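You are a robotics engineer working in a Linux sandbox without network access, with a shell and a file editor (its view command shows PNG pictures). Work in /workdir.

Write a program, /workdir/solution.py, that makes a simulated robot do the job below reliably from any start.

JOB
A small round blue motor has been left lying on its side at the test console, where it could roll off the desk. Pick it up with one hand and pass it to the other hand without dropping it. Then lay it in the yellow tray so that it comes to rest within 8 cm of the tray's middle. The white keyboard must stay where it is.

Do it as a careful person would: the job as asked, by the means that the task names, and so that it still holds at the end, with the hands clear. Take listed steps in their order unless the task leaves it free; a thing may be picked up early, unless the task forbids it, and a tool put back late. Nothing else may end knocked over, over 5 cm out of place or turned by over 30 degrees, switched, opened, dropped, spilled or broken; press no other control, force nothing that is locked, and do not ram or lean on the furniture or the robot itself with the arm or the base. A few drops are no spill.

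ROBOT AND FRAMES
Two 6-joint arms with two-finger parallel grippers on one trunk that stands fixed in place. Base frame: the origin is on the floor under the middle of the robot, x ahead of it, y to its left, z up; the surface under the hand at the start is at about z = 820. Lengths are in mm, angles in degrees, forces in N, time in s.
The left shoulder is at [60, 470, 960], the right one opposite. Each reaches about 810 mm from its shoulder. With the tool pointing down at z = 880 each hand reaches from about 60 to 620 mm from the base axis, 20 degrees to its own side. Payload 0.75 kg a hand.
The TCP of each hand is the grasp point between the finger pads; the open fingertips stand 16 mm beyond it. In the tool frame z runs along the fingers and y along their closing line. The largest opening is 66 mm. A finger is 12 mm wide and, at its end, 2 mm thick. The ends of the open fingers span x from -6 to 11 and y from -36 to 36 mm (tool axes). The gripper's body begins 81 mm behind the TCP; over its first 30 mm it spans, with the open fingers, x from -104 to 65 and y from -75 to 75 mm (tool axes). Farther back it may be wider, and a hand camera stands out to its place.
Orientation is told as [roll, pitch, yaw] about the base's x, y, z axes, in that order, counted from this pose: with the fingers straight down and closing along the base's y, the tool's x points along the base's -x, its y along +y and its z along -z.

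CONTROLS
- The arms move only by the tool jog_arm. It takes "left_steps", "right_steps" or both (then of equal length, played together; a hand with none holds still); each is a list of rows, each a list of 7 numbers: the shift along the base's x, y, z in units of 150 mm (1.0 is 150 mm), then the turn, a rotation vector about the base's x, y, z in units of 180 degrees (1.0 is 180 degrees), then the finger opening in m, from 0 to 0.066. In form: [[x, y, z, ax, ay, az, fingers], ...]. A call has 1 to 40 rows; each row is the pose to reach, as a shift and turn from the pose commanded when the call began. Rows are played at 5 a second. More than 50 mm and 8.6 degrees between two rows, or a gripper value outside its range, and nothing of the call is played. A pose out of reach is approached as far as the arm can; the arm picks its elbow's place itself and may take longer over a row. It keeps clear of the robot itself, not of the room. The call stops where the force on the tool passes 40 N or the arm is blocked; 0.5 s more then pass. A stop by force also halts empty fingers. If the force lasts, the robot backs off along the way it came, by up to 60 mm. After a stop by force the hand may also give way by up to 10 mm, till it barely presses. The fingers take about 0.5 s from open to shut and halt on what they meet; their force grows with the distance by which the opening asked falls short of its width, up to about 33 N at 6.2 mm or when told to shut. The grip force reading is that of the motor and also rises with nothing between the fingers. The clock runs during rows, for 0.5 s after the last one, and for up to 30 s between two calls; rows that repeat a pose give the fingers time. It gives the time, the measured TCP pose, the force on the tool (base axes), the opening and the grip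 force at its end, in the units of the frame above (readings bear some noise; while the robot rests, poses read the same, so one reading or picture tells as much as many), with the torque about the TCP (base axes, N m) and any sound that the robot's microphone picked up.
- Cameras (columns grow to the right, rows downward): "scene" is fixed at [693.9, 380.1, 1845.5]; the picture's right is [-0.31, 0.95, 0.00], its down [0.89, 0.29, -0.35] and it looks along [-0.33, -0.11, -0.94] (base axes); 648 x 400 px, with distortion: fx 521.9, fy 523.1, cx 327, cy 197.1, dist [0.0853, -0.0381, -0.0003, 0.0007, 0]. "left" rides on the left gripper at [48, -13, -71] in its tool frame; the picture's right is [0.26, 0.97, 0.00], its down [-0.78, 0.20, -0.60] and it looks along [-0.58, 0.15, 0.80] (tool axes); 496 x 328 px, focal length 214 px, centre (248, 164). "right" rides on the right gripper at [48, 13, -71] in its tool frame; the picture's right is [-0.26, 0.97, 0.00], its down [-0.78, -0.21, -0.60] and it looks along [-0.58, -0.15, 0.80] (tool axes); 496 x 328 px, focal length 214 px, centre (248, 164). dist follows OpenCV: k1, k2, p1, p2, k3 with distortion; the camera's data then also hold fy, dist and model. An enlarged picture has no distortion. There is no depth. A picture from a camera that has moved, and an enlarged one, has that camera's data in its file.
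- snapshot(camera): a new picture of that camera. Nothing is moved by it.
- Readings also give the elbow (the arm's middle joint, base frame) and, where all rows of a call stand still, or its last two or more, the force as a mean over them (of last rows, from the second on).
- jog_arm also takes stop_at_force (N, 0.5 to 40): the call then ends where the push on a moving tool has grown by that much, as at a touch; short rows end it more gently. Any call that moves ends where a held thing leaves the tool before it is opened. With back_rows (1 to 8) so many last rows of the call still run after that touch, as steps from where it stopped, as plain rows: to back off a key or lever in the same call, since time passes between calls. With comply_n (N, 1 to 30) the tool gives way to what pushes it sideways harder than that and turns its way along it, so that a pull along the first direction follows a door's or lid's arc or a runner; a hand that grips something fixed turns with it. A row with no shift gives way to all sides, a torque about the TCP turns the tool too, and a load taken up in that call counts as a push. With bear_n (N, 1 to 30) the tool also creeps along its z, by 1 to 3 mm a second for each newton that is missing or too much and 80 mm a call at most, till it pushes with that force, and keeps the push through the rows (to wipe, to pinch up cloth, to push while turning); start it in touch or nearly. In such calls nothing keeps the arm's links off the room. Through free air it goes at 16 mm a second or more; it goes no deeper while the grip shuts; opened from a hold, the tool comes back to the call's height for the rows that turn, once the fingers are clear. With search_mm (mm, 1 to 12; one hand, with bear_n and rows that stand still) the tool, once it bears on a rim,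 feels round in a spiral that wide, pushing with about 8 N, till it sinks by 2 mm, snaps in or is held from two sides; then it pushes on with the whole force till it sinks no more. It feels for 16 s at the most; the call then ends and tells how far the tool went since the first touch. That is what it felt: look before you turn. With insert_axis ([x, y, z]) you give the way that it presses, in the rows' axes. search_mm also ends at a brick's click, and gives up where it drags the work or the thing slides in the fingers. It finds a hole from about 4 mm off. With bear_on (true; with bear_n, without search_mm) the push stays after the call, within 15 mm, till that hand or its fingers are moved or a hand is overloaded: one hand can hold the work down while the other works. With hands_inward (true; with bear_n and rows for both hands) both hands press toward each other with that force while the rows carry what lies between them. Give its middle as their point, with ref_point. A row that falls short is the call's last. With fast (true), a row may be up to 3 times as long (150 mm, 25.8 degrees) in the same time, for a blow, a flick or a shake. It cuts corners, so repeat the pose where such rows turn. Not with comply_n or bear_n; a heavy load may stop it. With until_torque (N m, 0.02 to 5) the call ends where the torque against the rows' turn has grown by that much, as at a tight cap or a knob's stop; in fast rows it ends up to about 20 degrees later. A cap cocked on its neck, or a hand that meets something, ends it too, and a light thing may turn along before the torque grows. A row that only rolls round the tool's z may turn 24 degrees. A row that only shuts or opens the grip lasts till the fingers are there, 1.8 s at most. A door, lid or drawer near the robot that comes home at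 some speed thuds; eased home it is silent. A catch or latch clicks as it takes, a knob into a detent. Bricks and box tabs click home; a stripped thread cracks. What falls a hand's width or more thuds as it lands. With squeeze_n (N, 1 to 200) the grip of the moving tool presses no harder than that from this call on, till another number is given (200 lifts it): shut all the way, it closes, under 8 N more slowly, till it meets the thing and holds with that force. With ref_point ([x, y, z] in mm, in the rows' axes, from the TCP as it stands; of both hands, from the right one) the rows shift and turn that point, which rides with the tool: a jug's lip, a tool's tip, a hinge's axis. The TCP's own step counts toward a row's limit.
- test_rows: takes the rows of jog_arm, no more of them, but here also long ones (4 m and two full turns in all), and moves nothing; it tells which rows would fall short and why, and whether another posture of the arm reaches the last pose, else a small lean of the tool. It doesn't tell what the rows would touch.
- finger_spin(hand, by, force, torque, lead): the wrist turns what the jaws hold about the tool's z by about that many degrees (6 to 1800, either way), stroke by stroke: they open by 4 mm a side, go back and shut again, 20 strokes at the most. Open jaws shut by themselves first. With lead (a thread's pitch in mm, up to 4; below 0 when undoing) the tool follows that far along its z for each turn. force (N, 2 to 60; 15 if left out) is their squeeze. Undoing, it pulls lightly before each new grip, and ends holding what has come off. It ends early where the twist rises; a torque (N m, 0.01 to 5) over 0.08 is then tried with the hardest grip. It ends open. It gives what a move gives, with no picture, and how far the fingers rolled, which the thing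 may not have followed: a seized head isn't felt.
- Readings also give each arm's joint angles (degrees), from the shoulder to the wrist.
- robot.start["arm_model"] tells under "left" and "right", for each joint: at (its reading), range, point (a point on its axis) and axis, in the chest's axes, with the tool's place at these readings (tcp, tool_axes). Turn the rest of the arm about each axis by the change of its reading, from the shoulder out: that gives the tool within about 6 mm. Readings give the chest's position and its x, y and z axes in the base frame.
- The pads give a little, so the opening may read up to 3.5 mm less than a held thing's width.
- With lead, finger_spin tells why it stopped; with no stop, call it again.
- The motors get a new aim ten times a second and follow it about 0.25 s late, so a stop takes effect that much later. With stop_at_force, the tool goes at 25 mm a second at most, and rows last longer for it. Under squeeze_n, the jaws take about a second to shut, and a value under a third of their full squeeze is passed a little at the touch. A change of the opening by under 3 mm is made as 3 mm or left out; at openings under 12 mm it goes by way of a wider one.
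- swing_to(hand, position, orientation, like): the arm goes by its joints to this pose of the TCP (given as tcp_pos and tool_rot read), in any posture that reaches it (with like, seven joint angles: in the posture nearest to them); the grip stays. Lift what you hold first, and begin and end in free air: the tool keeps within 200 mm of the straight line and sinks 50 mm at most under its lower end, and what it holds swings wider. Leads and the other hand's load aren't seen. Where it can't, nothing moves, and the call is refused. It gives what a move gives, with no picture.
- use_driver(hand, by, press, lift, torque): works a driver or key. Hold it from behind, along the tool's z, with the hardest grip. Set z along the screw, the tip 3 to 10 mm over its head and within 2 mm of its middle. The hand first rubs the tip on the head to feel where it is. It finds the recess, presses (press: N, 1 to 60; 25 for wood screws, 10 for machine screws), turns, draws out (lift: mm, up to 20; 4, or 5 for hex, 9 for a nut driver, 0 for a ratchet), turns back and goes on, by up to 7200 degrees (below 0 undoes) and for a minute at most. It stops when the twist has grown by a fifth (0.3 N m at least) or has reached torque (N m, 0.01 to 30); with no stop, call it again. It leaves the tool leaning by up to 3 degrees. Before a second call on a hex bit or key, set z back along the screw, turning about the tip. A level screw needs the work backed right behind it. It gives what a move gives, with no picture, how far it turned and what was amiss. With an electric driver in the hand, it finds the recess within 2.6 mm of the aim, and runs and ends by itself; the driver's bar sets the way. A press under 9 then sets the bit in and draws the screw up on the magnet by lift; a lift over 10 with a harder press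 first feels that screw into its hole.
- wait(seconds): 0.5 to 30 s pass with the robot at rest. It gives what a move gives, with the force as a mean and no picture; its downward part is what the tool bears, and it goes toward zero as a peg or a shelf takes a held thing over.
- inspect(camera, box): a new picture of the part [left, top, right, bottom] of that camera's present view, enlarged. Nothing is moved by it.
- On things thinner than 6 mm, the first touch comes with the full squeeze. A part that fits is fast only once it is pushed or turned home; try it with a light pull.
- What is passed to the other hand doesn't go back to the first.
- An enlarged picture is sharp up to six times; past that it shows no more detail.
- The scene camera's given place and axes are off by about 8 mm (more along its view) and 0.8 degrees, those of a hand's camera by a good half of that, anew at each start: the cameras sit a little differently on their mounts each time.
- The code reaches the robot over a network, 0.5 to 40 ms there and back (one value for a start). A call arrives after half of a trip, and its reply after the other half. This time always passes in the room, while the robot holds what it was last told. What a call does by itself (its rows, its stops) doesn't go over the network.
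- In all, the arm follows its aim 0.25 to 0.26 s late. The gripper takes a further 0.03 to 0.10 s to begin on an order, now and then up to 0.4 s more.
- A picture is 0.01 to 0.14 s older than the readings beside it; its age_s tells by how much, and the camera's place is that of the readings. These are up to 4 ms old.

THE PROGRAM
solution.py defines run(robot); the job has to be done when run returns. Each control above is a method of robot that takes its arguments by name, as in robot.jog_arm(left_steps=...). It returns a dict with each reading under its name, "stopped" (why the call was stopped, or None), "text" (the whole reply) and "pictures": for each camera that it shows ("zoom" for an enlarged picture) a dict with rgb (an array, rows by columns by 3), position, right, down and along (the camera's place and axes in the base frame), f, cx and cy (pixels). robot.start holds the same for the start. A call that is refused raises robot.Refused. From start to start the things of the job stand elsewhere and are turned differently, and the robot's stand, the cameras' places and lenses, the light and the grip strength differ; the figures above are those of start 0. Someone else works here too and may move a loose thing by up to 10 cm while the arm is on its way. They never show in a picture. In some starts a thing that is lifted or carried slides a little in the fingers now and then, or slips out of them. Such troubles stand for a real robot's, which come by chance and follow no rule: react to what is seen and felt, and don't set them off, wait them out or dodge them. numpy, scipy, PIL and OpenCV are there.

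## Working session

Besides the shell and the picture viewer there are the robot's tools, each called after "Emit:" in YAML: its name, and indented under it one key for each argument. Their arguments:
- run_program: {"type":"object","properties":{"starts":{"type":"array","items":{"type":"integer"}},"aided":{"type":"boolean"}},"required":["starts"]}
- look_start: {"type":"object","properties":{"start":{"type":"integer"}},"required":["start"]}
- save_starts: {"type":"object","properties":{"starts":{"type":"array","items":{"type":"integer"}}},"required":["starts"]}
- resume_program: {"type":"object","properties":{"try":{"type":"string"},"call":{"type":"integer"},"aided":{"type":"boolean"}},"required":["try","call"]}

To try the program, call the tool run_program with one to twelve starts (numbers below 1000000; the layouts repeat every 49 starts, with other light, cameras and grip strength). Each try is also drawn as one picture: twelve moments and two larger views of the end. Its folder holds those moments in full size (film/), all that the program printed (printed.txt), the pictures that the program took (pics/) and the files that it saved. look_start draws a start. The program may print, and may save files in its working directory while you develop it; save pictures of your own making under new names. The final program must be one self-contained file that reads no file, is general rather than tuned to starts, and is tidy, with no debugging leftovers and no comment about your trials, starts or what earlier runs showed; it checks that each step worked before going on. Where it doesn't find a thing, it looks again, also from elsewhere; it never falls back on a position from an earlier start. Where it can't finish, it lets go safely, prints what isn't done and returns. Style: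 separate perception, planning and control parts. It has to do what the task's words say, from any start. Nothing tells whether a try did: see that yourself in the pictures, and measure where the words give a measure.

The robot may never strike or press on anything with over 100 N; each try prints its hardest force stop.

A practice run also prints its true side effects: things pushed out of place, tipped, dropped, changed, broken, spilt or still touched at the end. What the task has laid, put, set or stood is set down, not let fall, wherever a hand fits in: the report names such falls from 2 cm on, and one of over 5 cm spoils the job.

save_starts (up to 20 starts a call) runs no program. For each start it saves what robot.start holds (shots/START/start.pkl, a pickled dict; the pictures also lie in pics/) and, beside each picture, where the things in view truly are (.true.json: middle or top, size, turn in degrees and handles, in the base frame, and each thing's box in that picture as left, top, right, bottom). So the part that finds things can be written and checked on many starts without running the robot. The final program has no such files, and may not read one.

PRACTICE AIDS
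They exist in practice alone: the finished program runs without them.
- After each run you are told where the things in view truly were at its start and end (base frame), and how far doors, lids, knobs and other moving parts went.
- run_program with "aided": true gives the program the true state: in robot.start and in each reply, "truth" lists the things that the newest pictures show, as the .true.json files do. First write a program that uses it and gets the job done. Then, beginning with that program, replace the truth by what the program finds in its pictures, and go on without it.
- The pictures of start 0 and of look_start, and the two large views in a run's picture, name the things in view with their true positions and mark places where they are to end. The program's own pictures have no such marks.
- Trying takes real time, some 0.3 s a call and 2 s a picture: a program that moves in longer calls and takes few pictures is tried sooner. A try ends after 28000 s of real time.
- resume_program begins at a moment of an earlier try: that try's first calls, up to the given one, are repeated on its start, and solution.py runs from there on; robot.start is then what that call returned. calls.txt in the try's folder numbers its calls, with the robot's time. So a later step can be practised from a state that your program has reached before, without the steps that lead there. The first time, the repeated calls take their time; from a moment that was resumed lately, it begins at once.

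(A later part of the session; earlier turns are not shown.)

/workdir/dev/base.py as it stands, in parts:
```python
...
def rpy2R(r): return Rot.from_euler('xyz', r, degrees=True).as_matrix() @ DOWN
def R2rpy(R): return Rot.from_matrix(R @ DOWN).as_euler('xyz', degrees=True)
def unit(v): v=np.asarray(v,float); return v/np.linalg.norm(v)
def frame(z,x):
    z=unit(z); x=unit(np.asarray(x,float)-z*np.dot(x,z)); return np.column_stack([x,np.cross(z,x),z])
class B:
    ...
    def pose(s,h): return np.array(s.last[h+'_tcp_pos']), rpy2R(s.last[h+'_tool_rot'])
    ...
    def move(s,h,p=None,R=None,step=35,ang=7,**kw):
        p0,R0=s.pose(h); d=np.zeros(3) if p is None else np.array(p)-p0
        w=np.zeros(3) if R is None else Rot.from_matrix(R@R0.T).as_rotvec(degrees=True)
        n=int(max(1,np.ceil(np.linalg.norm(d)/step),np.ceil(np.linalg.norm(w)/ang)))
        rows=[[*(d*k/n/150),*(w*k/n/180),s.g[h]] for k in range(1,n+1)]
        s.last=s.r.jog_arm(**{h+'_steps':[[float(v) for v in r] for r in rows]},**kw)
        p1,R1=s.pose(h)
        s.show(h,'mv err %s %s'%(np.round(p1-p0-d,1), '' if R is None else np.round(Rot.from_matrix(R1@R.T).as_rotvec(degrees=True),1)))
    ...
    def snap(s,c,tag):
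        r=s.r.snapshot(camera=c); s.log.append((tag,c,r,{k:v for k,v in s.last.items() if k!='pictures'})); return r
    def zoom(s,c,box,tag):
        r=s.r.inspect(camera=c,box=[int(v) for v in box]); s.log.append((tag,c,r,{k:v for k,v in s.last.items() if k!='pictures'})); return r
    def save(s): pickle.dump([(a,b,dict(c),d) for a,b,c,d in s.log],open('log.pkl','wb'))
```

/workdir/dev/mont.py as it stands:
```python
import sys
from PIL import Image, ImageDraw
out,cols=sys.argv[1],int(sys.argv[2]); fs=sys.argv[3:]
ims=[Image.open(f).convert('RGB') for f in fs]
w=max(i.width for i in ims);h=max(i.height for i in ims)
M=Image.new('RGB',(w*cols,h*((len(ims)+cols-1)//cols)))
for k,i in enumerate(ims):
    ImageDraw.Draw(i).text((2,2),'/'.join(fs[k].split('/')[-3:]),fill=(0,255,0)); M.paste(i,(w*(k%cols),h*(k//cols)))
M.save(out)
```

Emit:
run_program:
  starts: [2]
  aided: true

```text
start 2: the program ran to its end; ended at 22 s after 21 calls; force stops 0; side effects: none; picture: runs/005_start2/film.png
truly, at the start (base frame, mm): small motor middle [549.0, 234.0, 863.0], turned -90.0 degrees; hold tray middle [571.0, -11.0, 840.0], turned -16.0 degrees; keyboard middle [570.0, 380.0, 833.0], turned -94.0 degrees; mouse middle [410.0, 670.0, 836.0], turned -90.0 degrees; crimping pliers middle [433.0, -253.0, 828.0], turned 82.0 degrees; blue pliers handle middle [411.0, -277.0, 828.0], turned to 0.0 degrees (shut 0.0, open 16.0)
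truly, at the end (base frame, mm): small motor middle [549.0, 234.0, 863.0], turned -90.0 degrees; hold tray middle [571.0, -11.0, 840.0], turned -16.0 degrees; keyboard middle [570.0, 380.0, 833.0], turned -94.0 degrees; enter key middle [548.0, 323.0, 841.0], slid to -0.0 (shut 0.0, open 4.0); console emergency stop middle [804.0, 285.0, 915.0], slid to 0.0 (shut 0.0, open 8.0); stop button middle [814.0, 350.0, 896.0], slid to -0.0 (shut 0.0, open 4.0); start button middle [814.0, 405.0, 896.0], slid to -0.0 (shut 0.0, open 4.0); faster button middle [814.0, 460.0, 896.0], slid to -0.0 (shut 0.0, open 4.0); crimping pliers middle [433.0, -253.0, 828.0], turned 82.0 degrees; blue pliers handle middle [411.0, -277.0, 828.0], turned to 0.0 degrees (shut 0.0, open 16.0); slower button middle [814.0, 515.0, 896.0], slid to -0.0 (shut 0.0, open 4.0); console enable switch middle [811.0, 590.0, 903.0], turned to 90.0 degrees (shut 0.0, open 90.0)
truly, parts that move: blue pliers handle turns from 0 (shut) to 16 (open) degrees: 0 at the start, 0 to 0 on the way, 0 at the end; enter key slides from 0 (shut) to 4 (open) mm: -0 at the start, -0 to -0 on the way, -0 at the end; console enable switch turns from 0 (shut) to 90 (open) degrees: 90 at the start, 90 to 90 on the way, 90 at the end; slower button slides from 0 (shut) to 4 (open) mm: -0 at the start, -0 to -0 on the way, -0 at the end; console emergency stop slides from 0 (shut) to 8 (open) mm: 0 at the start, 0 to 0 on the way, 0 at the end; stop button slides from 0 (shut) to 4 (open) mm: -0 at the start, -0 to -0 on the way, -0 at the end; start button slides from 0 (shut) to 4 (open) mm: -0 at the start, -0 to -0 on the way, -0 at the end; faster button slides from 0 (shut) to 4 (open) mm: -0 at the start, -0 to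 -0 on the way, -0 at the end
mv err [ 0.4  3.1 -5.9]  left t 1.8 [400.4, 563.1, 1054.1] [-1.2, 2.6, 0.0] F [-1.4, 0.5, -6.5] w 65.9 0.0 q [-15.5, 0.6, 0.0, 90.5, 0.4, 91.7, -15.6] None
mv err [0.1 0.3 9.5] [2.  0.7 0.1] left t 5.0 [520.1, 300.3, 1049.5] [-27.1, 33.0, 73.7] F [0.0, 0.9, 5.0] w 65.9 0.0 q [7.3, 9.3, 0.0, 89.9, 39.1, 60.9, 75.6] None
grip left t 6.3 [520.0, 299.7, 1048.7] [-26.8, 33.1, 74.0] F [-5.2, 1.3, 1.9] w 65.9 0.1 q [7.4, 9.4, 0.0, 89.9, 39.1, 60.8, 75.9] None
grip left t 7.6 [520.0, 300.1, 1047.9] [-26.7, 33.0, 74.0] F [-5.2, 2.2, 1.1] w 54.0 0.0 q [7.4, 9.4, 0.0, 89.9, 38.9, 60.8, 75.9] None
grip left t 9.1 [520.0, 299.8, 1047.8] [-26.7, 33.0, 74.0] F [-4.5, 0.8, 1.4] w 42.2 0.1 q [7.4, 9.5, 0.0, 89.9, 39.0, 60.8, 75.9] None
grip left t 10.7 [520.2, 299.2, 1047.8] [-26.7, 33.2, 74.0] F [-4.5, 0.9, 2.7] w 20.0 0.1 q [7.4, 9.5, 0.0, 89.9, 39.1, 60.8, 75.9] None
grip left t 12.2 [520.3, 299.9, 1047.0] [-26.5, 33.0, 74.3] F [-10.8, 1.6, -2.3] w 0.0 16.8 q [7.4, 9.5, 0.0, 89.9, 38.8, 60.8, 76.1] None
grip left t 13.7 [521.2, 299.8, 1047.4] [-26.8, 33.0, 74.1] F [-0.2, -0.1, 3.1] w 65.5 0.1 q [7.4, 9.5, 0.0, 89.9, 39.0, 60.5, 75.9] None
mv err [-3.3 -2.8 -2.5] [0.8 0.3 0.4] left t 16.0 [556.7, 267.2, 997.5] [57.8, 80.3, 147.9] F [-17.6, -0.2, 3.0] w 65.5 0.1 q [0.4, 38.5, 0.0, 79.8, 85.6, 87.3, 70.0] None
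mv err [ 0.3 -0.9 -1. ] [-0.4  0.5  0.2] left t 16.7 [560.3, 269.1, 999.0] [65.2, 80.7, 155.0] F [-17.2, -1.0, 2.6] w 65.5 0.0 q [0.2, 39.6, 0.0, 78.4, 86.4, 88.5, 70.5] None
mv err [1.2 0.2 0.2] [ 0.1  0.8 -0.7] left t 19.9 [561.2, 270.2, 1000.2] [-85.5, 8.7, -0.7] F [-9.9, -0.5, 1.9] w 65.5 0.1 q [0.1, 40.1, 0.0, 76.8, 85.4, 89.2, -18.2] None
mv err [ 0.6  0.  -5.1] [ 0.1 -0.  -0.3] left t 20.6 [560.6, 270.0, 994.9] [-85.5, 7.9, -0.3] F [9.9, 0.8, 0.7] w 65.5 0.0 q [0.1, 40.1, 0.0, 77.9, 85.6, 88.7, -20.0] None
grip left t 22.3 [560.1, 269.9, 993.7] [-85.5, 7.8, -0.2] F [6.6, 0.5, -0.3] w 0.0 16.1 q [0.1, 40.1, 0.0, 78.2, 85.8, 88.6, -20.5] None
```

```bash
cd /workdir; cat > dev/v1.py <<'E'
import sys; sys.path.insert(0,'dev')
from base import *
L=pickle.load(open('runs/005_start2/log.pkl','rb'))
def proj(c,P):
    d=np.array(P)-c['position']; z=d@c['along']; return np.array([c['cx']+c['f']*(d@c['right'])/z, c['cy']+c['f']*(d@c['down'])/z])
ims=[]
for tag,cam,r,st in L:
    c=list(r['pictures'].values())[0]
    im=(255*(c['rgb']/255.)**0.5).astype(np.uint8).copy()
    p=np.array(st['left_tcp_pos']);R=rpy2R(st['left_tool_rot'])
    if cam=='scene':
        for z in range(-160,21,20):
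            for a in range(-100,81,20):
                u=proj(c,p+R@([a,0,z] if tag=='side' else [0,a,z])); cv2.circle(im,tuple(int(v) for v in u),2 if (a,z)!=(0,0) else 4,(255,0,0),-1)
    else:
        w=st['left_gripper_width']; print(tag,R.T@(c['position']-p),[np.round(R.T@c[k],4) for k in('right','down','along')])
        for y in(-w/2,w/2):
            for x in(-6,0,6):
                for z in(0,16):
                    u=proj(c,p+R@[x,y,z]); cv2.circle(im,tuple(int(v) for v in u),1,(255,0,0) if z else (0,255,0),-1)
    pad=np.zeros((400,648,3),np.uint8);pad[:im.shape[0],:im.shape[1]]=im[:400,:648]
    if tag not in('w0.054','w0.02'): ims.append(pad)
cv2.imwrite('dev/m.png',np.vstack([np.hstack(ims[:3]),np.hstack(ims[3:])])[...,::-1])
E
python3 dev/v1.py
```

```text
w0.066 [ 47.77870515 -13.14136717 -70.67248264] [array([0.2574, 0.9663, 0.    ]), array([-0.7765,  0.2069, -0.595 ]), array([-0.575 ,  0.1533,  0.8037])]
w0.054 [ 48.0582471  -13.00488704 -70.63779299] [array([2.566e-01, 9.665e-01, 9.000e-04]), array([-0.776 ,  0.2066, -0.5961]), array([-0.5762,  0.1523,  0.803 ])]
w0.042 [ 47.90004812 -13.05872468 -70.59224533] [array([2.575e-01, 9.662e-01, 4.000e-04]), array([-0.7765,  0.2073, -0.5952]), array([-0.5751,  0.153 ,  0.8037])]
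w0.02 [ 47.63130295 -12.95937573 -70.42615679] [array([2.577e-01, 9.663e-01, 6.000e-04]), array([-0.7755,  0.2071, -0.5964]), array([-0.5764,  0.1533,  0.8027])]
w0 [ 47.84731313 -13.01196614 -70.57608209] [array([ 2.564e-01,  9.665e-01, -5.000e-04]), array([-0.776 ,  0.2057, -0.5962]), array([-0.5762,  0.1533,  0.8028])]
```

View /workdir/dev/m.png

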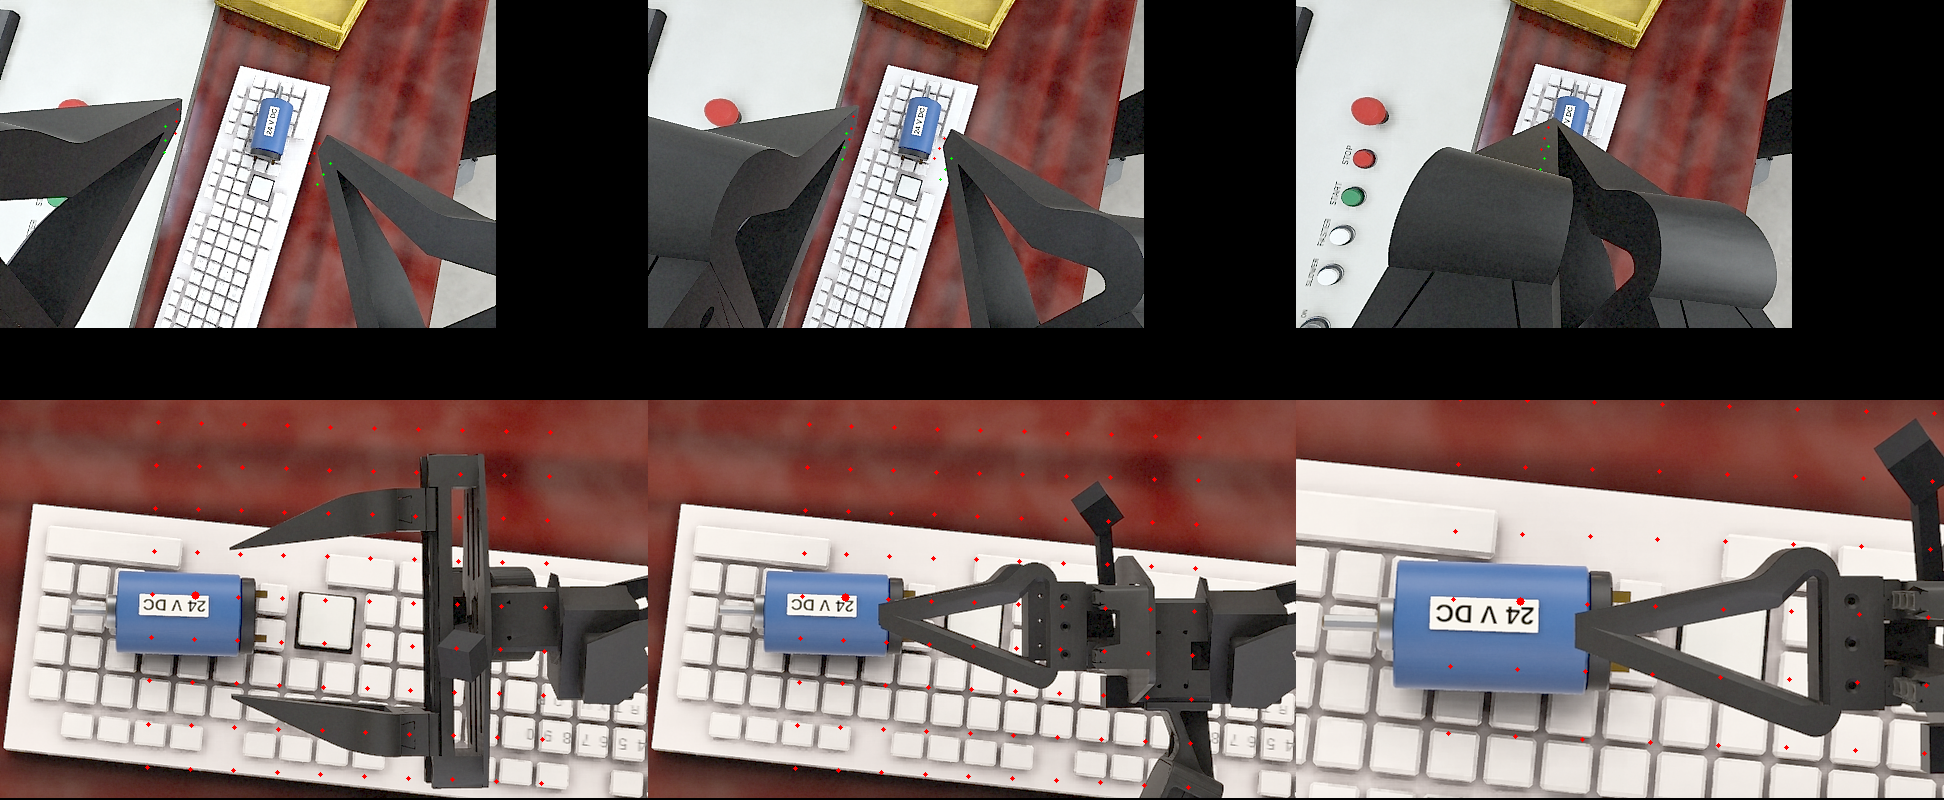

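```bash
cd /workdir
cat dev/base.py > solution.py; cat >> solution.py <<'E'
def run(robot):
    b=B(robot)
    m=np.array([650,204,883.])
    z=unit([0.25,-0.42,-0.87]); R=frame(z,[0,-1,0])
    b.move('left',[480,420,1040],frame(z,[-0.6,-1,0]))
    cmd=m-z*100
    b.last=robot.swing_to(hand='left',position=[float(v) for v in cmd],orientation=[float(v) for v in R2rpy(R)])
    def rep(tag):
        p,Rm=b.pose('left'); l=b.last
        print('%-10s t %5.1f'%(tag,l['time']),'off',np.round(p-cmd,1),np.round(Rot.from_matrix(Rm@R.T).as_rotvec(degrees=True),1),'F',l['left_ft_force'],'q',l['left_joint angles'],l['stopped'])
    rep('swing')
    for w in(0.5,1,3): b.last=robot.wait(seconds=w); rep('wait')
    def go(d,n,hold=0):
        nonlocal cmd
        d=np.array(d,float)
        rows=[[*(d*min(k,n)/n/150),0,0,0,0.066] for k in range(1,n+1+hold)]
        b.last=robot.jog_arm(left_steps=[[float(v) for v in r] for r in rows]); cmd=cmd+d; rep('go %s n%d h%d'%(np.round(d),n,hold))
    def look(tag):
        r=b.snap('left',tag); im=r['pictures']['left']['rgb'].astype(float)
        k=((im[...,2]>1.5*im[...,0]+10)).astype(np.uint8); n,lab,st,ce=cv2.connectedComponentsWithStats(k); i=1+np.argmax(st[1:,4]); x,y,w,h=st[i,:4]
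        b.zoom('left',[max(0,x-15),max(0,y-15),x+w+15,y+h+15],tag)
    look('100')
    go(z*50,4)
    for w in(0.5,1,3): b.last=robot.wait(seconds=w); rep('wait')
    look('50')
    go(z*25,4); go(z*10,2); go(z*5,1); go(z*3,1); look('7')
    go([3,0,0],1);go([3,0,0],1);go([-3,0,0],1);go([-3,0,0],1)
    go([0,3,0],1);go([0,3,0],1);go([0,-3,0],1);go([0,-3,0],1)
    go([0,0,3],1);go([0,0,3],1);go([0,0,3],1);go([0,0,3],1);go([0,0,-3],1);go([0,0,-3],1);go([0,0,-3],1)
    go(-z*80,4)
    for w in(0.5,1,3): b.last=robot.wait(seconds=w); rep('wait')
    look('back')
    go([0,0,0],1,3);go([0,0,0],1,3)
    go(z*60,4,3); look('again')
    b.save()
E
```

```text
(no output)
```

Emit:
run_program:
  starts: [4,18]
  aided: true

```text
start 4: the program ran to its end; ended at 43 s after 45 calls; force stops 0; side effects: none; picture: runs/006_start4/film.png
truly, at the start (base frame, mm): small motor middle [649.0, 184.0, 863.0], turned -90.0 degrees; hold tray middle [570.0, -62.0, 840.0], turned 176.0 degrees; keyboard middle [670.0, 330.0, 833.0], turned -94.0 degrees; mouse middle [510.0, 620.0, 836.0], turned -90.0 degrees; blue pliers handle middle [511.0, -327.0, 828.0], turned to 0.0 degrees (shut 0.0, open 16.0); crimping pliers middle [533.0, -303.0, 828.0], turned 82.0 degrees
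truly, at the end (base frame, mm): small motor middle [649.0, 184.0, 863.0], turned -90.0 degrees; hold tray middle [570.0, -62.0, 840.0], turned 176.0 degrees; keyboard middle [670.0, 330.0, 833.0], turned -94.0 degrees; enter key middle [648.0, 273.0, 841.0], slid to -0.0 (shut 0.0, open 4.0); blue pliers handle middle [511.0, -327.0, 828.0], turned to 0.0 degrees (shut 0.0, open 16.0); crimping pliers middle [533.0, -303.0, 828.0], turned 82.0 degrees; mouse middle [510.0, 620.0, 836.0], turned -90.0 degrees
truly, parts that move: blue pliers handle turns from 0 (shut) to 16 (open) degrees: 0 at the start, 0 to 0 on the way, 0 at the end; enter key slides from 0 (shut) to 4 (open) mm: -0 at the start, -0 to -0 on the way, -0 at the end
 0.0, 46.8, 21.4, 61.2, 97.9] None
go [0. 3. 0.] n1 h0 t  24.4 off [ -3.4   0.2 -25.3] [0.7 2.2 0.1] F [31.5, -10.1, 0.8] q [18.2, 52.8, 0.0, 47.5, 21.7, 60.9, 97.6] None
go [0. 3. 0.] n1 h0 t  25.1 off [ -3.9  -2.3 -25.2] [0.5 2.2 0. ] F [31.1, -11.3, 2.7] q [18.1, 52.6, 0.0, 47.9, 22.0, 60.7, 97.3] None
go [ 0. -3.  0.] n1 h0 t  25.8 off [ -4.    1.  -25.2] [0.5 2.2 0. ] F [-2.0, 0.6, -2.9] q [18.1, 52.5, 0.0, 48.1, 21.9, 60.6, 97.3] None
go [ 0. -3.  0.] n1 h0 t  26.5 off [ -4.3   3.6 -24.6] [0.7 2.3 0.1] F [-17.9, 6.7, -4.3] q [18.2, 52.4, 0.0, 48.0, 21.6, 60.8, 97.6] None
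go [0. 0. 3.] n1 h0 t  27.2 off [ -5.2   3.4 -27.4] [0.9 2.5 0.1] F [-15.0, 4.7, -6.1] q [18.2, 52.4, 0.0, 47.9, 21.6, 61.1, 97.7] None
go [0. 0. 3.] n1 h0 t  28.0 off [ -4.9   3.2 -28.1] [ 0.9  2.5 -0. ] F [-15.8, 5.4, -5.3] q [18.2, 52.4, 0.0, 47.5, 21.5, 61.5, 97.8] None
go [0. 0. 3.] n1 h0 t  28.7 off [ -3.9   3.1 -26.6] [0.7 2.4 0. ] F [-16.4, 5.0, -5.2] q [18.2, 52.4, 0.0, 46.7, 21.4, 62.2, 98.1] None
go [0. 0. 3.] n1 h0 t  29.4 off [ -4.3   3.  -28.9] [0.9 2.6 0.1] F [-14.6, 4.1, -6.8] q [18.2, 52.4, 0.0, 46.5, 21.3, 62.5, 98.3] None
go [ 0.  0. -3.] n1 h0 t  30.1 off [ -4.    2.8 -25.6] [ 0.9  2.6 -0. ] F [11.5, -3.0, -1.0] q [18.3, 52.4, 0.0, 46.5, 21.3, 62.5, 98.3] None
go [ 0.  0. -3.] n1 h0 t  30.8 off [ -3.2   2.6 -22.2] [0.7 2.2 0.1] F [10.3, -2.3, 0.0] q [18.3, 52.4, 0.0, 46.5, 21.3, 62.1, 98.3] None
go [ 0.  0. -3.] n1 h0 t  31.5 off [ -1.8   2.2 -18.6] [0.7 1.7 0.1] F [11.4, -4.2, 2.0] q [18.3, 52.4, 0.0, 46.5, 21.3, 61.7, 98.2] None
go [-20.  34.  70.] n4 h0 t  32.8 off [  0.2   1.5 -29.6] [0.8 2.3 0.1] F [28.7, -8.6, -0.3] q [15.6, 42.6, 0.0, 53.3, 21.6, 66.0, 96.7] None
wait       t  33.8 off [ -0.2   1.6 -29.7] [0.8 2.4 0. ] F [26.9, -9.0, -0.4] q [15.6, 42.6, 0.0, 53.4, 21.6, 66.0, 96.7] None
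wait       t  35.3 off [ -0.6   1.8 -29.8] [ 0.9  2.5 -0. ] F [24.1, -7.4, 1.2] q [15.6, 42.5, 0.0, 53.5, 21.6, 66.0, 96.7] None
wait       t  38.8 off [ -1.1   2.2 -29.2] [ 0.9  2.6 -0. ] F [17.3, -5.4, -1.9] q [15.5, 42.4, 0.0, 53.6, 21.6, 66.2, 96.7] None
go [0. 0. 0.] n1 h3 t  40.2 off [ -1.2   2.3 -28.9] [ 0.9  2.6 -0. ] F [16.6, -5.0, -1.7] q [15.5, 42.4, 0.0, 53.6, 21.6, 66.2, 96.7] None
go [0. 0. 0.] n1 h3 t  41.5 off [ -1.2   2.4 -28.7] [ 0.9  2.5 -0. ] F [15.1, -4.5, -2.2] q [15.5, 42.3, 0.0, 53.6, 21.6, 66.2, 96.7] None
go [ 15. -25. -52.] n4 h3 t  43.4 off [ -3.8   3.2 -11.2] [ 0.4  1.4 -0.1] F [-26.0, 9.2, -0.4] q [17.5, 48.0, 0.0, 50.0, 21.7, 62.4, 97.2] None

start 18: the program ran to its end; ended at 43 s after 45 calls; force stops 0; side effects: none; picture: runs/006_start18/film.png
truly, at the start (base frame, mm): small motor middle [650.0, 184.0, 863.0], turned -90.0 degrees; hold tray middle [475.0, -54.0, 840.0], turned -96.0 degrees; keyboard middle [671.0, 330.0, 833.0], turned -94.0 degrees; mouse middle [511.0, 620.0, 836.0], turned -90.0 degrees; blue pliers handle middle [512.0, -327.0, 828.0], turned to 0.0 degrees (shut 0.0, open 16.0); crimping pliers middle [534.0, -303.0, 828.0], turned 82.0 degrees
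truly, at the end (base frame, mm): small motor middle [650.0, 184.0, 863.0], turned -90.0 degrees; hold tray middle [475.0, -54.0, 840.0], turned -96.0 degrees; keyboard middle [671.0, 330.0, 833.0], turned -94.0 degrees; enter key middle [649.0, 273.0, 841.0], slid to -0.0 (shut 0.0, open 4.0); console emergency stop middle [904.0, 235.0, 915.0], slid to 0.0 (shut 0.0, open 8.0); blue pliers handle middle [512.0, -327.0, 828.0], turned to 0.0 degrees (shut 0.0, open 16.0); crimping pliers middle [534.0, -303.0, 828.0], turned 82.0 degrees; mouse middle [511.0, 620.0, 836.0], turned -90.0 degrees
truly, parts that move: blue pliers handle turns from 0 (shut) to 16 (open) degrees: 0 at the start, 0 to 0 on the way, 0 at the end; enter key slides from 0 (shut) to 4 (open) mm: -0 at the start, -0 to -0 on the way, -0 at the end; console emergency stop slides from 0 (shut) to 8 (open) mm: 0 at the start, 0 to 0 on the way, 0 at the end; slower button slides from 0 (shut) to 4 (open) mm: -0 at the start, -0 to -0 on the way, -0 at the end; console enable switch turns from 0 (shut) to 90 (open) degrees: 90 at the start, 90 to 90 on the way, 90 at the end
 -7.4, 1.0] q [18.2, 52.9, 0.0, 46.9, 21.4, 61.2, 98.0] None
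go [0. 3. 0.] n1 h0 t  24.4 off [ -3.8   0.1 -26.2] [0.8 2.4 0. ] F [25.0, -9.9, 0.7] q [18.2, 52.8, 0.0, 47.5, 21.6, 61.1, 97.6] None
go [0. 3. 0.] n1 h0 t  25.1 off [ -4.   -1.2 -27. ] [0.7 2.6 0. ] F [31.0, -10.4, 0.5] q [18.0, 52.8, 0.0, 47.7, 21.9, 61.0, 97.4] None
go [ 0. -3.  0.] n1 h0 t  25.8 off [ -3.9   1.9 -26.9] [0.7 2.6 0. ] F [7.5, -2.1, -2.9] q [18.0, 52.8, 0.0, 47.7, 21.9, 61.0, 97.4] None
go [ 0. -3.  0.] n1 h0 t  26.6 off [ -3.9   4.9 -26.9] [0.8 2.6 0.2] F [-8.7, 3.2, -5.2] q [18.1, 52.8, 0.0, 47.7, 21.7, 61.0, 97.6] None
go [0. 0. 3.] n1 h0 t  27.3 off [ -4.    4.  -28.9] [0.8 2.7 0.3] F [-12.5, 4.9, -5.2] q [18.1, 52.8, 0.0, 47.5, 21.6, 61.3, 97.9] None
go [0. 0. 3.] n1 h0 t  28.0 off [ -4.1   3.9 -30. ] [0.8 2.7 0.3] F [-10.9, 4.3, -6.4] q [18.2, 52.8, 0.0, 47.1, 21.5, 61.7, 98.2] None
go [0. 0. 3.] n1 h0 t  28.7 off [ -4.4   3.6 -31.3] [0.9 2.9 0.3] F [-10.8, 3.7, -6.1] q [18.2, 52.8, 0.0, 46.7, 21.4, 62.2, 98.4] None
go [0. 0. 3.] n1 h0 t  29.4 off [ -3.8   3.  -30.5] [0.8 2.8 0.2] F [2.0, -0.3, -4.9] q [18.2, 52.8, 0.0, 46.0, 21.3, 62.8, 98.6] None
go [ 0.  0. -3.] n1 h0 t  30.1 off [ -3.7   3.  -27.3] [0.8 2.8 0.2] F [15.2, -3.8, -0.3] q [18.2, 52.8, 0.0, 46.0, 21.3, 62.7, 98.6] None
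go [ 0.  0. -3.] n1 h0 t  30.8 off [ -2.5   3.  -23.8] [0.8 2.5 0.3] F [22.4, -5.6, 1.7] q [18.2, 52.7, 0.0, 46.0, 21.3, 62.4, 98.6] None
go [ 0.  0. -3.] n1 h0 t  31.5 off [ -2.3   3.  -22.5] [0.7 2.2 0.3] F [24.2, -7.4, 1.2] q [18.2, 52.7, 0.0, 46.5, 21.3, 61.8, 98.3] None
go [-20.  34.  70.] n4 h0 t  32.8 off [ -1.6  -2.  -31. ] [0.8 2.7 0.2] F [28.4, -8.5, -0.7] q [15.9, 42.7, 0.0, 53.3, 21.5, 66.0, 97.3] None
wait       t  33.9 off [ -2.3  -1.3 -31.3] [0.9 2.8 0.1] F [27.9, -8.7, -0.2] q [15.9, 42.7, 0.0, 53.5, 21.5, 66.1, 97.3] None
wait       t  35.4 off [ -2.5  -1.1 -31. ] [0.9 2.8 0.2] F [26.1, -9.4, -1.8] q [15.9, 42.6, 0.0, 53.6, 21.5, 66.1, 97.3] None
wait       t  38.9 off [ -2.7  -0.9 -30.5] [0.9 2.8 0.2] F [20.9, -6.0, -1.8] q [15.9, 42.5, 0.0, 53.7, 21.5, 66.1, 97.3] None
go [0. 0. 0.] n1 h3 t  40.2 off [ -2.7  -0.8 -30.1] [0.8 2.8 0.2] F [14.1, -4.3, -3.2] q [15.9, 42.4, 0.0, 53.7, 21.5, 66.1, 97.3] None
go [0. 0. 0.] n1 h3 t  41.5 off [ -2.8  -1.  -29.8] [0.8 2.8 0.2] F [13.1, -4.3, -1.8] q [15.9, 42.4, 0.0, 53.7, 21.5, 66.2, 97.3] None
go [ 15. -25. -52.] n4 h3 t  43.4 off [-4.5  3.2 -9.8] [0.5 1.4 0.1] F [-26.4, 9.6, -1.1] q [17.6, 47.7, 0.0, 50.4, 21.5, 62.3, 97.5] None
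```

```bash
cd /workdir; head -17 runs/006_start4/printed.txt; head -14 runs/006_start18/printed.txt | tail -13 | grep -v wait; ls runs/006_start4/pics | grep png | tr '\n' ' '; cd runs; python3 ../dev/mont.py ../dev/m.png 4 $(ls 006_start4/pics/0*[1-9]*.png | head -6 | tail -4) $(ls 006_start18/pics/0*[1-9]*.png | head -6 | tail -4)
```

```text
mv err [-3.4  1.8 -4.6] [ 1.3  2.  -0.1] left t 2.3 [476.6, 421.8, 1035.4] [-24.5, 12.2, 53.4] F [-10.5, 0.1, -6.9] w 66.0 0.0 q [-5.0, 3.5, 0.0, 94.8, 26.2, 72.1, 45.0] None
swing      t   3.8 off [ -3.5   2.  -10.7] [ 0.3  1.4 -0.1] F [-24.6, 7.9, -3.5] q [15.0, 38.9, 0.0, 55.0, 21.9, 67.3, 96.4] None
wait       t   4.8 off [-2.8  1.9 -9.9] [ 0.4  1.3 -0.2] F [-24.0, 7.1, -2.4] q [15.1, 39.0, 0.0, 54.7, 21.8, 67.2, 96.4] None
wait       t   6.3 off [-2.5  1.7 -9.6] [ 0.3  1.2 -0.2] F [-20.2, 6.4, -2.6] q [15.1, 39.1, 0.0, 54.7, 21.8, 67.2, 96.4] None
wait       t   9.8 off [-2.2  1.4 -9.6] [ 0.3  1.1 -0.2] F [-15.1, 4.7, -2.0] q [15.1, 39.1, 0.0, 54.5, 21.8, 67.2, 96.4] None
go [ 13. -21. -44.] n4 h0 t  11.2 off [ -4.5   2.  -11.4] [ 0.4  1.4 -0.1] F [-25.5, 9.5, -1.8] q [16.9, 44.9, 0.0, 52.6, 21.8, 63.2, 96.8] None
wait       t  12.2 off [ -4.    1.6 -11.3] [ 0.4  1.3 -0.1] F [-25.0, 8.2, -2.1] q [16.9, 45.0, 0.0, 52.5, 21.8, 63.2, 96.8] None
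wait       t  13.7 off [ -3.5   1.5 -10.9] [ 0.4  1.2 -0.2] F [-22.3, 7.2, -1.6] q [16.9, 45.0, 0.0, 52.4, 21.8, 63.2, 96.8] None
wait       t  17.2 off [ -3.    1.1 -10.6] [ 0.4  1.1 -0.2] F [-18.0, 6.5, -0.1] q [16.9, 45.1, 0.0, 52.2, 21.8, 63.1, 96.8] None
go [  6. -11. -22.] n4 h0 t  18.5 off [ -3.8   3.3 -11.3] [ 0.4  1.4 -0.1] F [-26.6, 9.3, -1.2] q [17.6, 48.4, 0.0, 50.3, 21.8, 61.8, 97.1] None
go [ 3. -4. -9.] n2 h0 t  19.4 off [ -3.8   3.7 -11.4] [ 0.4  1.3 -0.1] F [-21.7, 8.1, 0.3] q [17.9, 49.8, 0.0, 49.3, 21.7, 61.3, 97.2] None
go [ 1. -2. -4.] n1 h0 t  20.1 off [ -4.8   3.3 -11.6] [ 0.4  1.5 -0.2] F [-28.3, 9.9, -1.3] q [18.1, 50.5, 0.0, 48.9, 21.7, 61.1, 97.3] None
go [ 1. -1. -3.] n1 h0 t  20.8 off [ -3.6   3.3 -11.4] [ 0.4  1.4 -0. ] F [-28.6, 9.5, 0.2] q [18.2, 51.1, 0.0, 48.1, 21.7, 61.0, 97.5] None
go [3. 0. 0.] n1 h0 t  21.6 off [ -3.2   2.  -11.2] [0.3 1.  0. ] F [-30.6, 10.3, -1.4] q [18.2, 52.0, 0.0, 46.5, 21.5, 61.4, 97.8] None
go [3. 0. 0.] n1 h0 t  22.3 off [ -3.7   1.  -11.5] [ 0.3  1.  -0.1] F [-31.1, 9.8, -1.2] q [18.2, 52.9, 0.0, 44.8, 21.4, 62.2, 98.0] None
go [-3.  0.  0.] n1 h0 t  23.0 off [ -1.9   1.4 -15.3] [ 0.4  1.4 -0. ] F [18.1, -5.4, 2.7] q [18.2, 53.0, 0.0, 45.3, 21.4, 62.0, 98.0] None
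go [-3.  0.  0.] n1 h0 t  23.7 off [ -2.4   3.  -24.9] [0.8 2.2 0.2] F [26.0, -7.9, -0.4] q [18.2, 53.0, 0.0, 46.8, 21.4, 61.2, 97.9] None
swing      t   3.8 off [-3.6  3.2 -9.7] [ 0.4  1.5 -0.1] F [-24.3, 7.3, -3.8] q [15.0, 38.8, 0.0, 55.0, 21.7, 67.4, 96.5] None
go [ 13. -21. -44.] n4 h0 t  11.2 off [-3.5  3.4 -9.3] [0.4 1.5 0. ] F [-25.9, 9.0, -1.8] q [16.7, 44.9, 0.0, 52.2, 21.7, 63.6, 97.1] None
go [  6. -11. -22.] n4 h0 t  18.5 off [ -3.4   3.3 -10.3] [0.4 1.4 0.1] F [-23.9, 9.4, 0.2] q [17.6, 48.4, 0.0, 50.1, 21.7, 61.9, 97.4] None
go [ 3. -4. -9.] n2 h0 t  19.4 off [ -3.6   3.7 -11. ] [0.4 1.5 0. ] F [-26.4, 10.2, -0.2] q [17.9, 49.8, 0.0, 49.1, 21.7, 61.4, 97.5] None
go [ 1. -2. -4.] n1 h0 t  20.1 off [ -4.1   3.7 -10.6] [0.4 1.4 0.1] F [-26.7, 9.8, 0.3] q [18.1, 50.5, 0.0, 48.7, 21.7, 61.1, 97.6] None
go [ 1. -1. -3.] n1 h0 t  20.8 off [ -3.3   2.8 -11.1] [0.3 1.4 0.1] F [-27.9, 9.3, -0.9] q [18.2, 51.2, 0.0, 47.9, 21.7, 61.1, 97.7] None
go [3. 0. 0.] n1 h0 t  21.6 off [ -2.9   1.7 -10.6] [0.3 1.  0.1] F [-31.5, 11.1, -2.1] q [18.2, 52.0, 0.0, 46.5, 21.6, 61.4, 97.8] None
000_left.png 000_right.png 000_scene.png 007_left.png 008_zoom.png 015_left.png 016_zoom.png 021_left.png 022_zoom.png 045_left.png 046_zoom.png 051_left.png 052_zoom.png 
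```

View /workdir/dev/m.png

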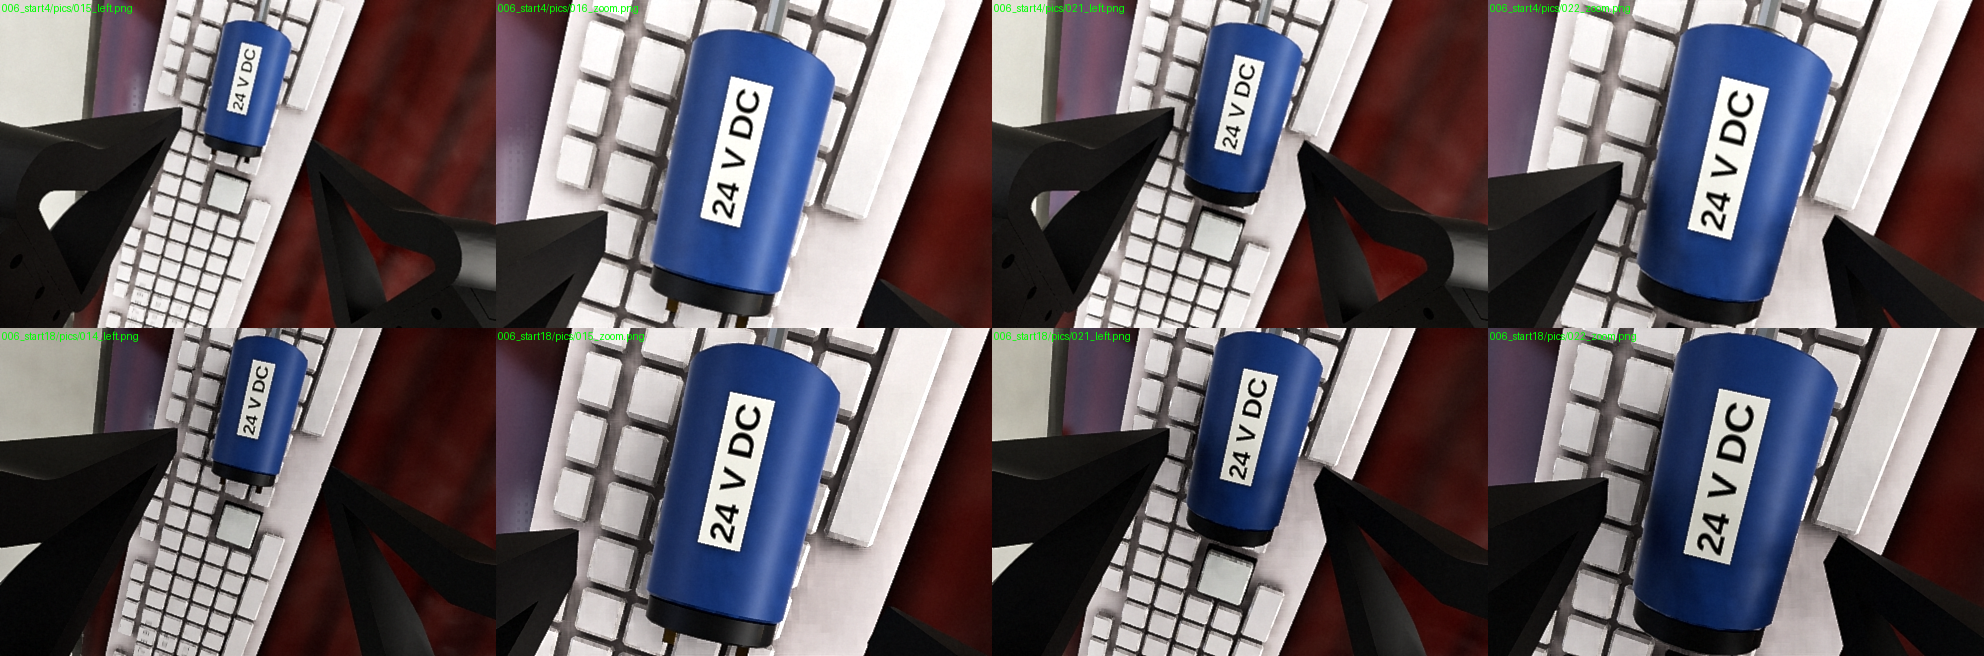

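```bash
cd /workdir; cat > dev/kin.py <<'E'
def Ry(a): c,s=np.cos(np.radians(a)),np.sin(np.radians(a)); return np.array([[c,0,s],[0,1,0],[-s,0,c]])
def Rz(a): c,s=np.cos(np.radians(a)),np.sin(np.radians(a)); return np.array([[c,-s,0],[s,c,0],[0,0,1]])
SG={'left':-1,'right':1}
def fk(h,q):
    s=SG[h]; A=Rz(s*q[0]); e=np.array([60,-470*s,960.])+A@Ry(q[1])@[59.55,0,300]
    F=A@Ry(q[1]+q[2]); w=e+F[:,2]*300; R=F@Rz(s*q[3])@Ry(q[4])@Rz(s*q[5]); return w+R[:,2]*199.7,R
def ik(h,p,R):
    s=SG[h]; w=p-R[:,2]*199.7-[60,-470*s,960.]; psi=np.degrees(np.arctan2(w[1],w[0])); D=np.linalg.norm(w); a=np.hypot(59.55,300); o=np.degrees(np.arctan2(59.55,300))
    c=(D*D-a*a-9e4)/(600*a)
    if abs(c)>1: return None
    bend=np.degrees(np.arccos(c)); q2=np.degrees(np.arccos(w[2]/D)-np.arccos((a*a+D*D-9e4)/(2*a*D)))-o; q3=bend+o
    M=(Rz(psi)@Ry(q2+q3)).T@R
    return np.array([s*psi,q2,q3,s*np.degrees(np.arctan2(M[1,2],M[0,2])),np.degrees(np.arccos(M[2,2])),s*np.degrees(np.arctan2(M[2,1],-M[2,0]))])
def qm(l,h): return np.delete(l[h+'_joint angles'],2)
E
cat dev/base.py dev/kin.py > solution.py; cat >> solution.py <<'E'
def run(robot):
    b=B(robot); rng=np.random.default_rng(int(robot.start['left_tcp_pos'][0]*10))
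    H=('left','right'); cmd={}; q={}
    for h in H:
        q[h]=np.array([5,15,75,10,70,20.]); cmd[h]=fk(h,q[h])
        b.move(h,b.pose(h)[0]+[0,0,50])
        b.last=robot.swing_to(hand=h,position=[float(v) for v in cmd[h][0]],orientation=[float(v) for v in R2rpy(cmd[h][1])])
    data=[({h:q[h].copy() for h in H},{k:v for k,v in b.last.items() if k not in('pictures','truth')})]
    for i in range(70):
        sc=[25,25,8,2,1][i%5]; qn={}
        for h in H:
            while True:
                c=q[h]+rng.uniform(-1,1,6)*sc; p,R=fk(h,c)
                if -10<c[0]<30 and -5<c[1]<60 and 28<c[2]<110 and abs(c[3])<100 and 25<c[4]<100 and abs(c[5])<120 and 1000<p[2]<1200 and p[0]<700 and -SG[h]*p[1]>150 and (p-R[:,2]*200)[2]>1030: break
            qn[h]=c
        n=10 if sc>10 else 4 if sc>3 else 1; kw={}
        for h in H:
            rows=[]
            for k in range(1,n+1):
                p,R=fk(h,q[h]+(qn[h]-q[h])*k/n); rows.append([float(v) for v in [*((p-cmd[h][0])/150),*(Rot.from_matrix(R@cmd[h][1].T).as_rotvec()/np.pi),0.066]])
            kw[h+'_steps']=rows
        try: b.last=robot.jog_arm(**kw)
        except robot.Refused as e: print('ref',e); continue
        for h in H: q[h]=qn[h]; cmd[h]=fk(h,q[h])
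        data.append(({h:q[h].copy() for h in H},{k:v for k,v in b.last.items() if k not in('pictures','truth')}))
        if b.last['stopped'] or 'short' in b.last['text']: print(i,b.last['text']); break
    pickle.dump(data,open('data.pkl','wb'))
E
```

```text
(no output)
```

Emit:
run_program:
  starts: [33,35,7]
  aided: true

```text
start 33: the program ran to its end; ended at 117 s after 74 calls; force stops 0; side effects: none; picture: runs/007_start33/film.png
truly, at the start (base frame, mm): small motor middle [702.0, 184.0, 863.0], turned -90.0 degrees; hold tray middle [534.0, -22.0, 840.0], turned -1.0 degrees; keyboard middle [723.0, 330.0, 833.0], turned -94.0 degrees; mouse middle [563.0, 620.0, 836.0], turned -90.0 degrees; blue pliers handle middle [564.0, -327.0, 828.0], turned to 0.0 degrees (shut 0.0, open 16.0); crimping pliers middle [586.0, -303.0, 828.0], turned 82.0 degrees
truly, at the end (base frame, mm): small motor middle [702.0, 184.0, 863.0], turned -90.0 degrees; hold tray middle [534.0, -22.0, 840.0], turned -1.0 degrees; keyboard middle [723.0, 330.0, 833.0], turned -94.0 degrees; blue pliers handle middle [564.0, -327.0, 828.0], turned to 0.0 degrees (shut 0.0, open 16.0); crimping pliers middle [586.0, -303.0, 828.0], turned 82.0 degrees; enter key middle [701.0, 273.0, 841.0], slid to -0.0 (shut 0.0, open 4.0); mouse middle [563.0, 620.0, 836.0], turned -90.0 degrees; signal lead middle [821.0, -321.0, 851.0]; console emergency stop middle [954.0, 235.0, 915.0], slid to 0.0 (shut 0.0, open 8.0)
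truly, parts that move: blue pliers handle turns from 0 (shut) to 16 (open) degrees: 0 at the start, 0 to 0 on the way, 0 at the end; enter key slides from 0 (shut) to 4 (open) mm: -0 at the start, -0 to -0 on the way, -0 at the end; console emergency stop slides from 0 (shut) to 8 (open) mm: 0 at the start, 0 to 0 on the way, 0 at the end
mv err [  0.1   0.3 -11.3]  left t 0.9 [335.9, 705.3, 1034.4] [-2.2, 2.4, 0.0] F [-0.7, -0.2, -8.8] w 66.0 0.1 q [-40.5, 3.0, 0.0, 91.3, 0.0, 89.0, -40.5] None
mv err [-0.8 -0.2  0.5]  right t 3.5 [374.1, -185.5, 1071.7] [-0.4, 0.2, 0.1] F [-11.6, -10.5, -7.5] w 66.0 0.1 q [42.2, 13.4, 0.0, 70.3, -0.1, 96.8, 42.0] None

start 35: the program ran to its end; ended at 116 s after 74 calls; force stops 0; side effects: none; picture: runs/007_start35/film.png
truly, at the start (base frame, mm): small motor middle [715.0, 234.0, 863.0], turned -90.0 degrees; hold tray middle [570.0, 11.0, 840.0], turned -75.0 degrees; keyboard middle [736.0, 380.0, 833.0], turned -94.0 degrees; mouse middle [576.0, 670.0, 836.0], turned -90.0 degrees; blue pliers handle middle [577.0, -277.0, 828.0], turned to 0.0 degrees (shut 0.0, open 16.0); crimping pliers middle [599.0, -253.0, 828.0], turned 82.0 degrees
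truly, at the end (base frame, mm): small motor middle [715.0, 234.0, 863.0], turned -90.0 degrees; hold tray middle [570.0, 11.0, 840.0], turned -75.0 degrees; keyboard middle [736.0, 380.0, 833.0], turned -94.0 degrees; enter key middle [714.0, 323.0, 841.0], slid to -0.0 (shut 0.0, open 4.0); mouse middle [576.0, 670.0, 836.0], turned -90.0 degrees; blue pliers handle middle [577.0, -277.0, 828.0], turned to 0.0 degrees (shut 0.0, open 16.0)
truly, parts that move: blue pliers handle turns from 0 (shut) to 16 (open) degrees: 0 at the start, 0 to 0 on the way, 0 at the end; enter key slides from 0 (shut) to 4 (open) mm: -0 at the start, -0 to -0 on the way, -0 at the end; slower button slides from 0 (shut) to 4 (open) mm: -0 at the start, -0 to -0 on the way, -0 at the end; console enable switch turns from 0 (shut) to 90 (open) degrees: 90 at the start, 90 to 90 on the way, 90 at the end
mv err [-1.6 -1.2  1.5]  left t 0.9 [321.0, 722.4, 1132.1] [-1.0, 1.3, 0.1] F [-9.8, -9.9, -10.1] w 66.0 0.0 q [-43.9, 3.7, 0.0, 71.6, -0.2, 106.3, -44.0] None
mv err [-1.6 -0.9  0.3]  right t 3.5 [314.3, -162.0, 1149.7] [-0.4, 0.1, 0.0] F [-13.7, -15.3, -14.5] w 66.0 0.2 q [50.5, 12.1, 0.0, 56.6, -0.2, 111.7, 50.4] None

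start 7: the program ran to its end; ended at 34 s after 21 calls; force stops 1, the hardest at 40 N; side effects: none; picture: runs/007_start7/film.png
truly, at the start (base frame, mm): small motor middle [669.0, 261.0, 863.0], turned -90.0 degrees; hold tray middle [603.0, 36.0, 840.0], turned -167.0 degrees; keyboard middle [690.0, 407.0, 833.0], turned -94.0 degrees; blue pliers handle middle [531.0, -250.0, 828.0], turned to 0.0 degrees (shut 0.0, open 16.0); crimping pliers middle [553.0, -226.0, 828.0], turned 82.0 degrees; mouse middle [530.0, 697.0, 836.0], turned -90.0 degrees
truly, at the end (base frame, mm): small motor middle [669.0, 261.0, 863.0], turned -90.0 degrees; hold tray middle [603.0, 36.0, 840.0], turned -167.0 degrees; keyboard middle [690.0, 407.0, 833.0], turned -94.0 degrees; enter key middle [668.0, 350.0, 841.0], slid to -0.0 (shut 0.0, open 4.0); mouse middle [530.0, 697.0, 836.0], turned -90.0 degrees; start button middle [965.0, 455.0, 896.0], slid to -0.0 (shut 0.0, open 4.0); faster button middle [965.0, 510.0, 896.0], slid to -0.0 (shut 0.0, open 4.0); slower button middle [965.0, 565.0, 896.0], slid to -0.0 (shut 0.0, open 4.0); blue pliers handle middle [531.0, -250.0, 828.0], turned to 0.0 degrees (shut 0.0, open 16.0)
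truly, parts that move: blue pliers handle turns from 0 (shut) to 16 (open) degrees: 0 at the start, 0 to 0 on the way, 0 at the end; enter key slides from 0 (shut) to 4 (open) mm: -0 at the start, -0 to -0 on the way, -0 at the end; start button slides from 0 (shut) to 4 (open) mm: -0 at the start, -0 to -0 on the way, -0 at the end; faster button slides from 0 (shut) to 4 (open) mm: -0 at the start, -0 to -0 on the way, -0 at the end; slower button slides from 0 (shut) to 4 (open) mm: -0 at the start, -0 to -0 on the way, -0 at the end; console enable switch turns from 0 (shut) to 90 (open) degrees: 90 at the start, 90 to 90 on the way, 90 at the end
mv err [-0.9 -1.   0.5]  left t 0.9 [311.0, 732.5, 1102.0] [-1.1, 1.2, 0.0] F [-9.8, -10.1, -7.7] w 65.9 0.1 q [-46.2, 2.4, 0.0, 79.1, -0.1, 100.2, -46.2] None
mv err [ -0.2  -0.7 -10.1]  right t 3.6 [329.7, -128.2, 1028.1] [-1.4, 1.2, 0.0] F [-3.6, -6.3, -7.8] w 65.9 0.1 q [51.7, 16.4, 0.0, 74.1, 0.1, 91.3, 51.7] None
16 time: 34.3
left_tcp_pos: [554.9, 480.4, 1025.4]
left_tool_rot: [-22.3, 8.2, 103.9]
left_ft_force: [11.3, 0.7, 2.2]
left_torque: [-0.09, -0.31, 0.05]
left_gripper_width: 65.9
left_grasp_force: 0.0
left_joint angles: [-2.5, 11.3, 0.0, 85.3, 3.6, 60.0, 101.8]
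left_elbow: [177.1, 475.0, 1242.8]
right_tcp_pos: [594.2, -618.8, 1076.0]
right_tool_rot: [-36.3, 13.1, 44.0]
right_ft_force: [17.7, -0.6, 8.1]
right_torque: [-0.09, 0.32, -0.19]
right_gripper_width: 65.9
right_grasp_force: 0.0
right_joint angles: [-4.6, 25.1, 0.0, 59.9, -33.2, 75.4, -50.0]
right_elbow: [239.9, -484.1, 1206.0]
left joints allow a turn about the tool's z of: [270.0, -70.0]
right joints allow a turn about the tool's z of: [220.0, -120.0]
chest position: [0.1, -0.1, 960.2]
chest axes: [[1.0, -0.0001, 0.0], [0.0001, 1.0, 0.0], [0.0, 0.0, 1.0]]
stops so far: 1, the hardest at 40 N
stopped in row 10 (right hand): the force on the tool passed its limit at 40 N (the readings are from after the stop); the commanded pose is now the measured one
```

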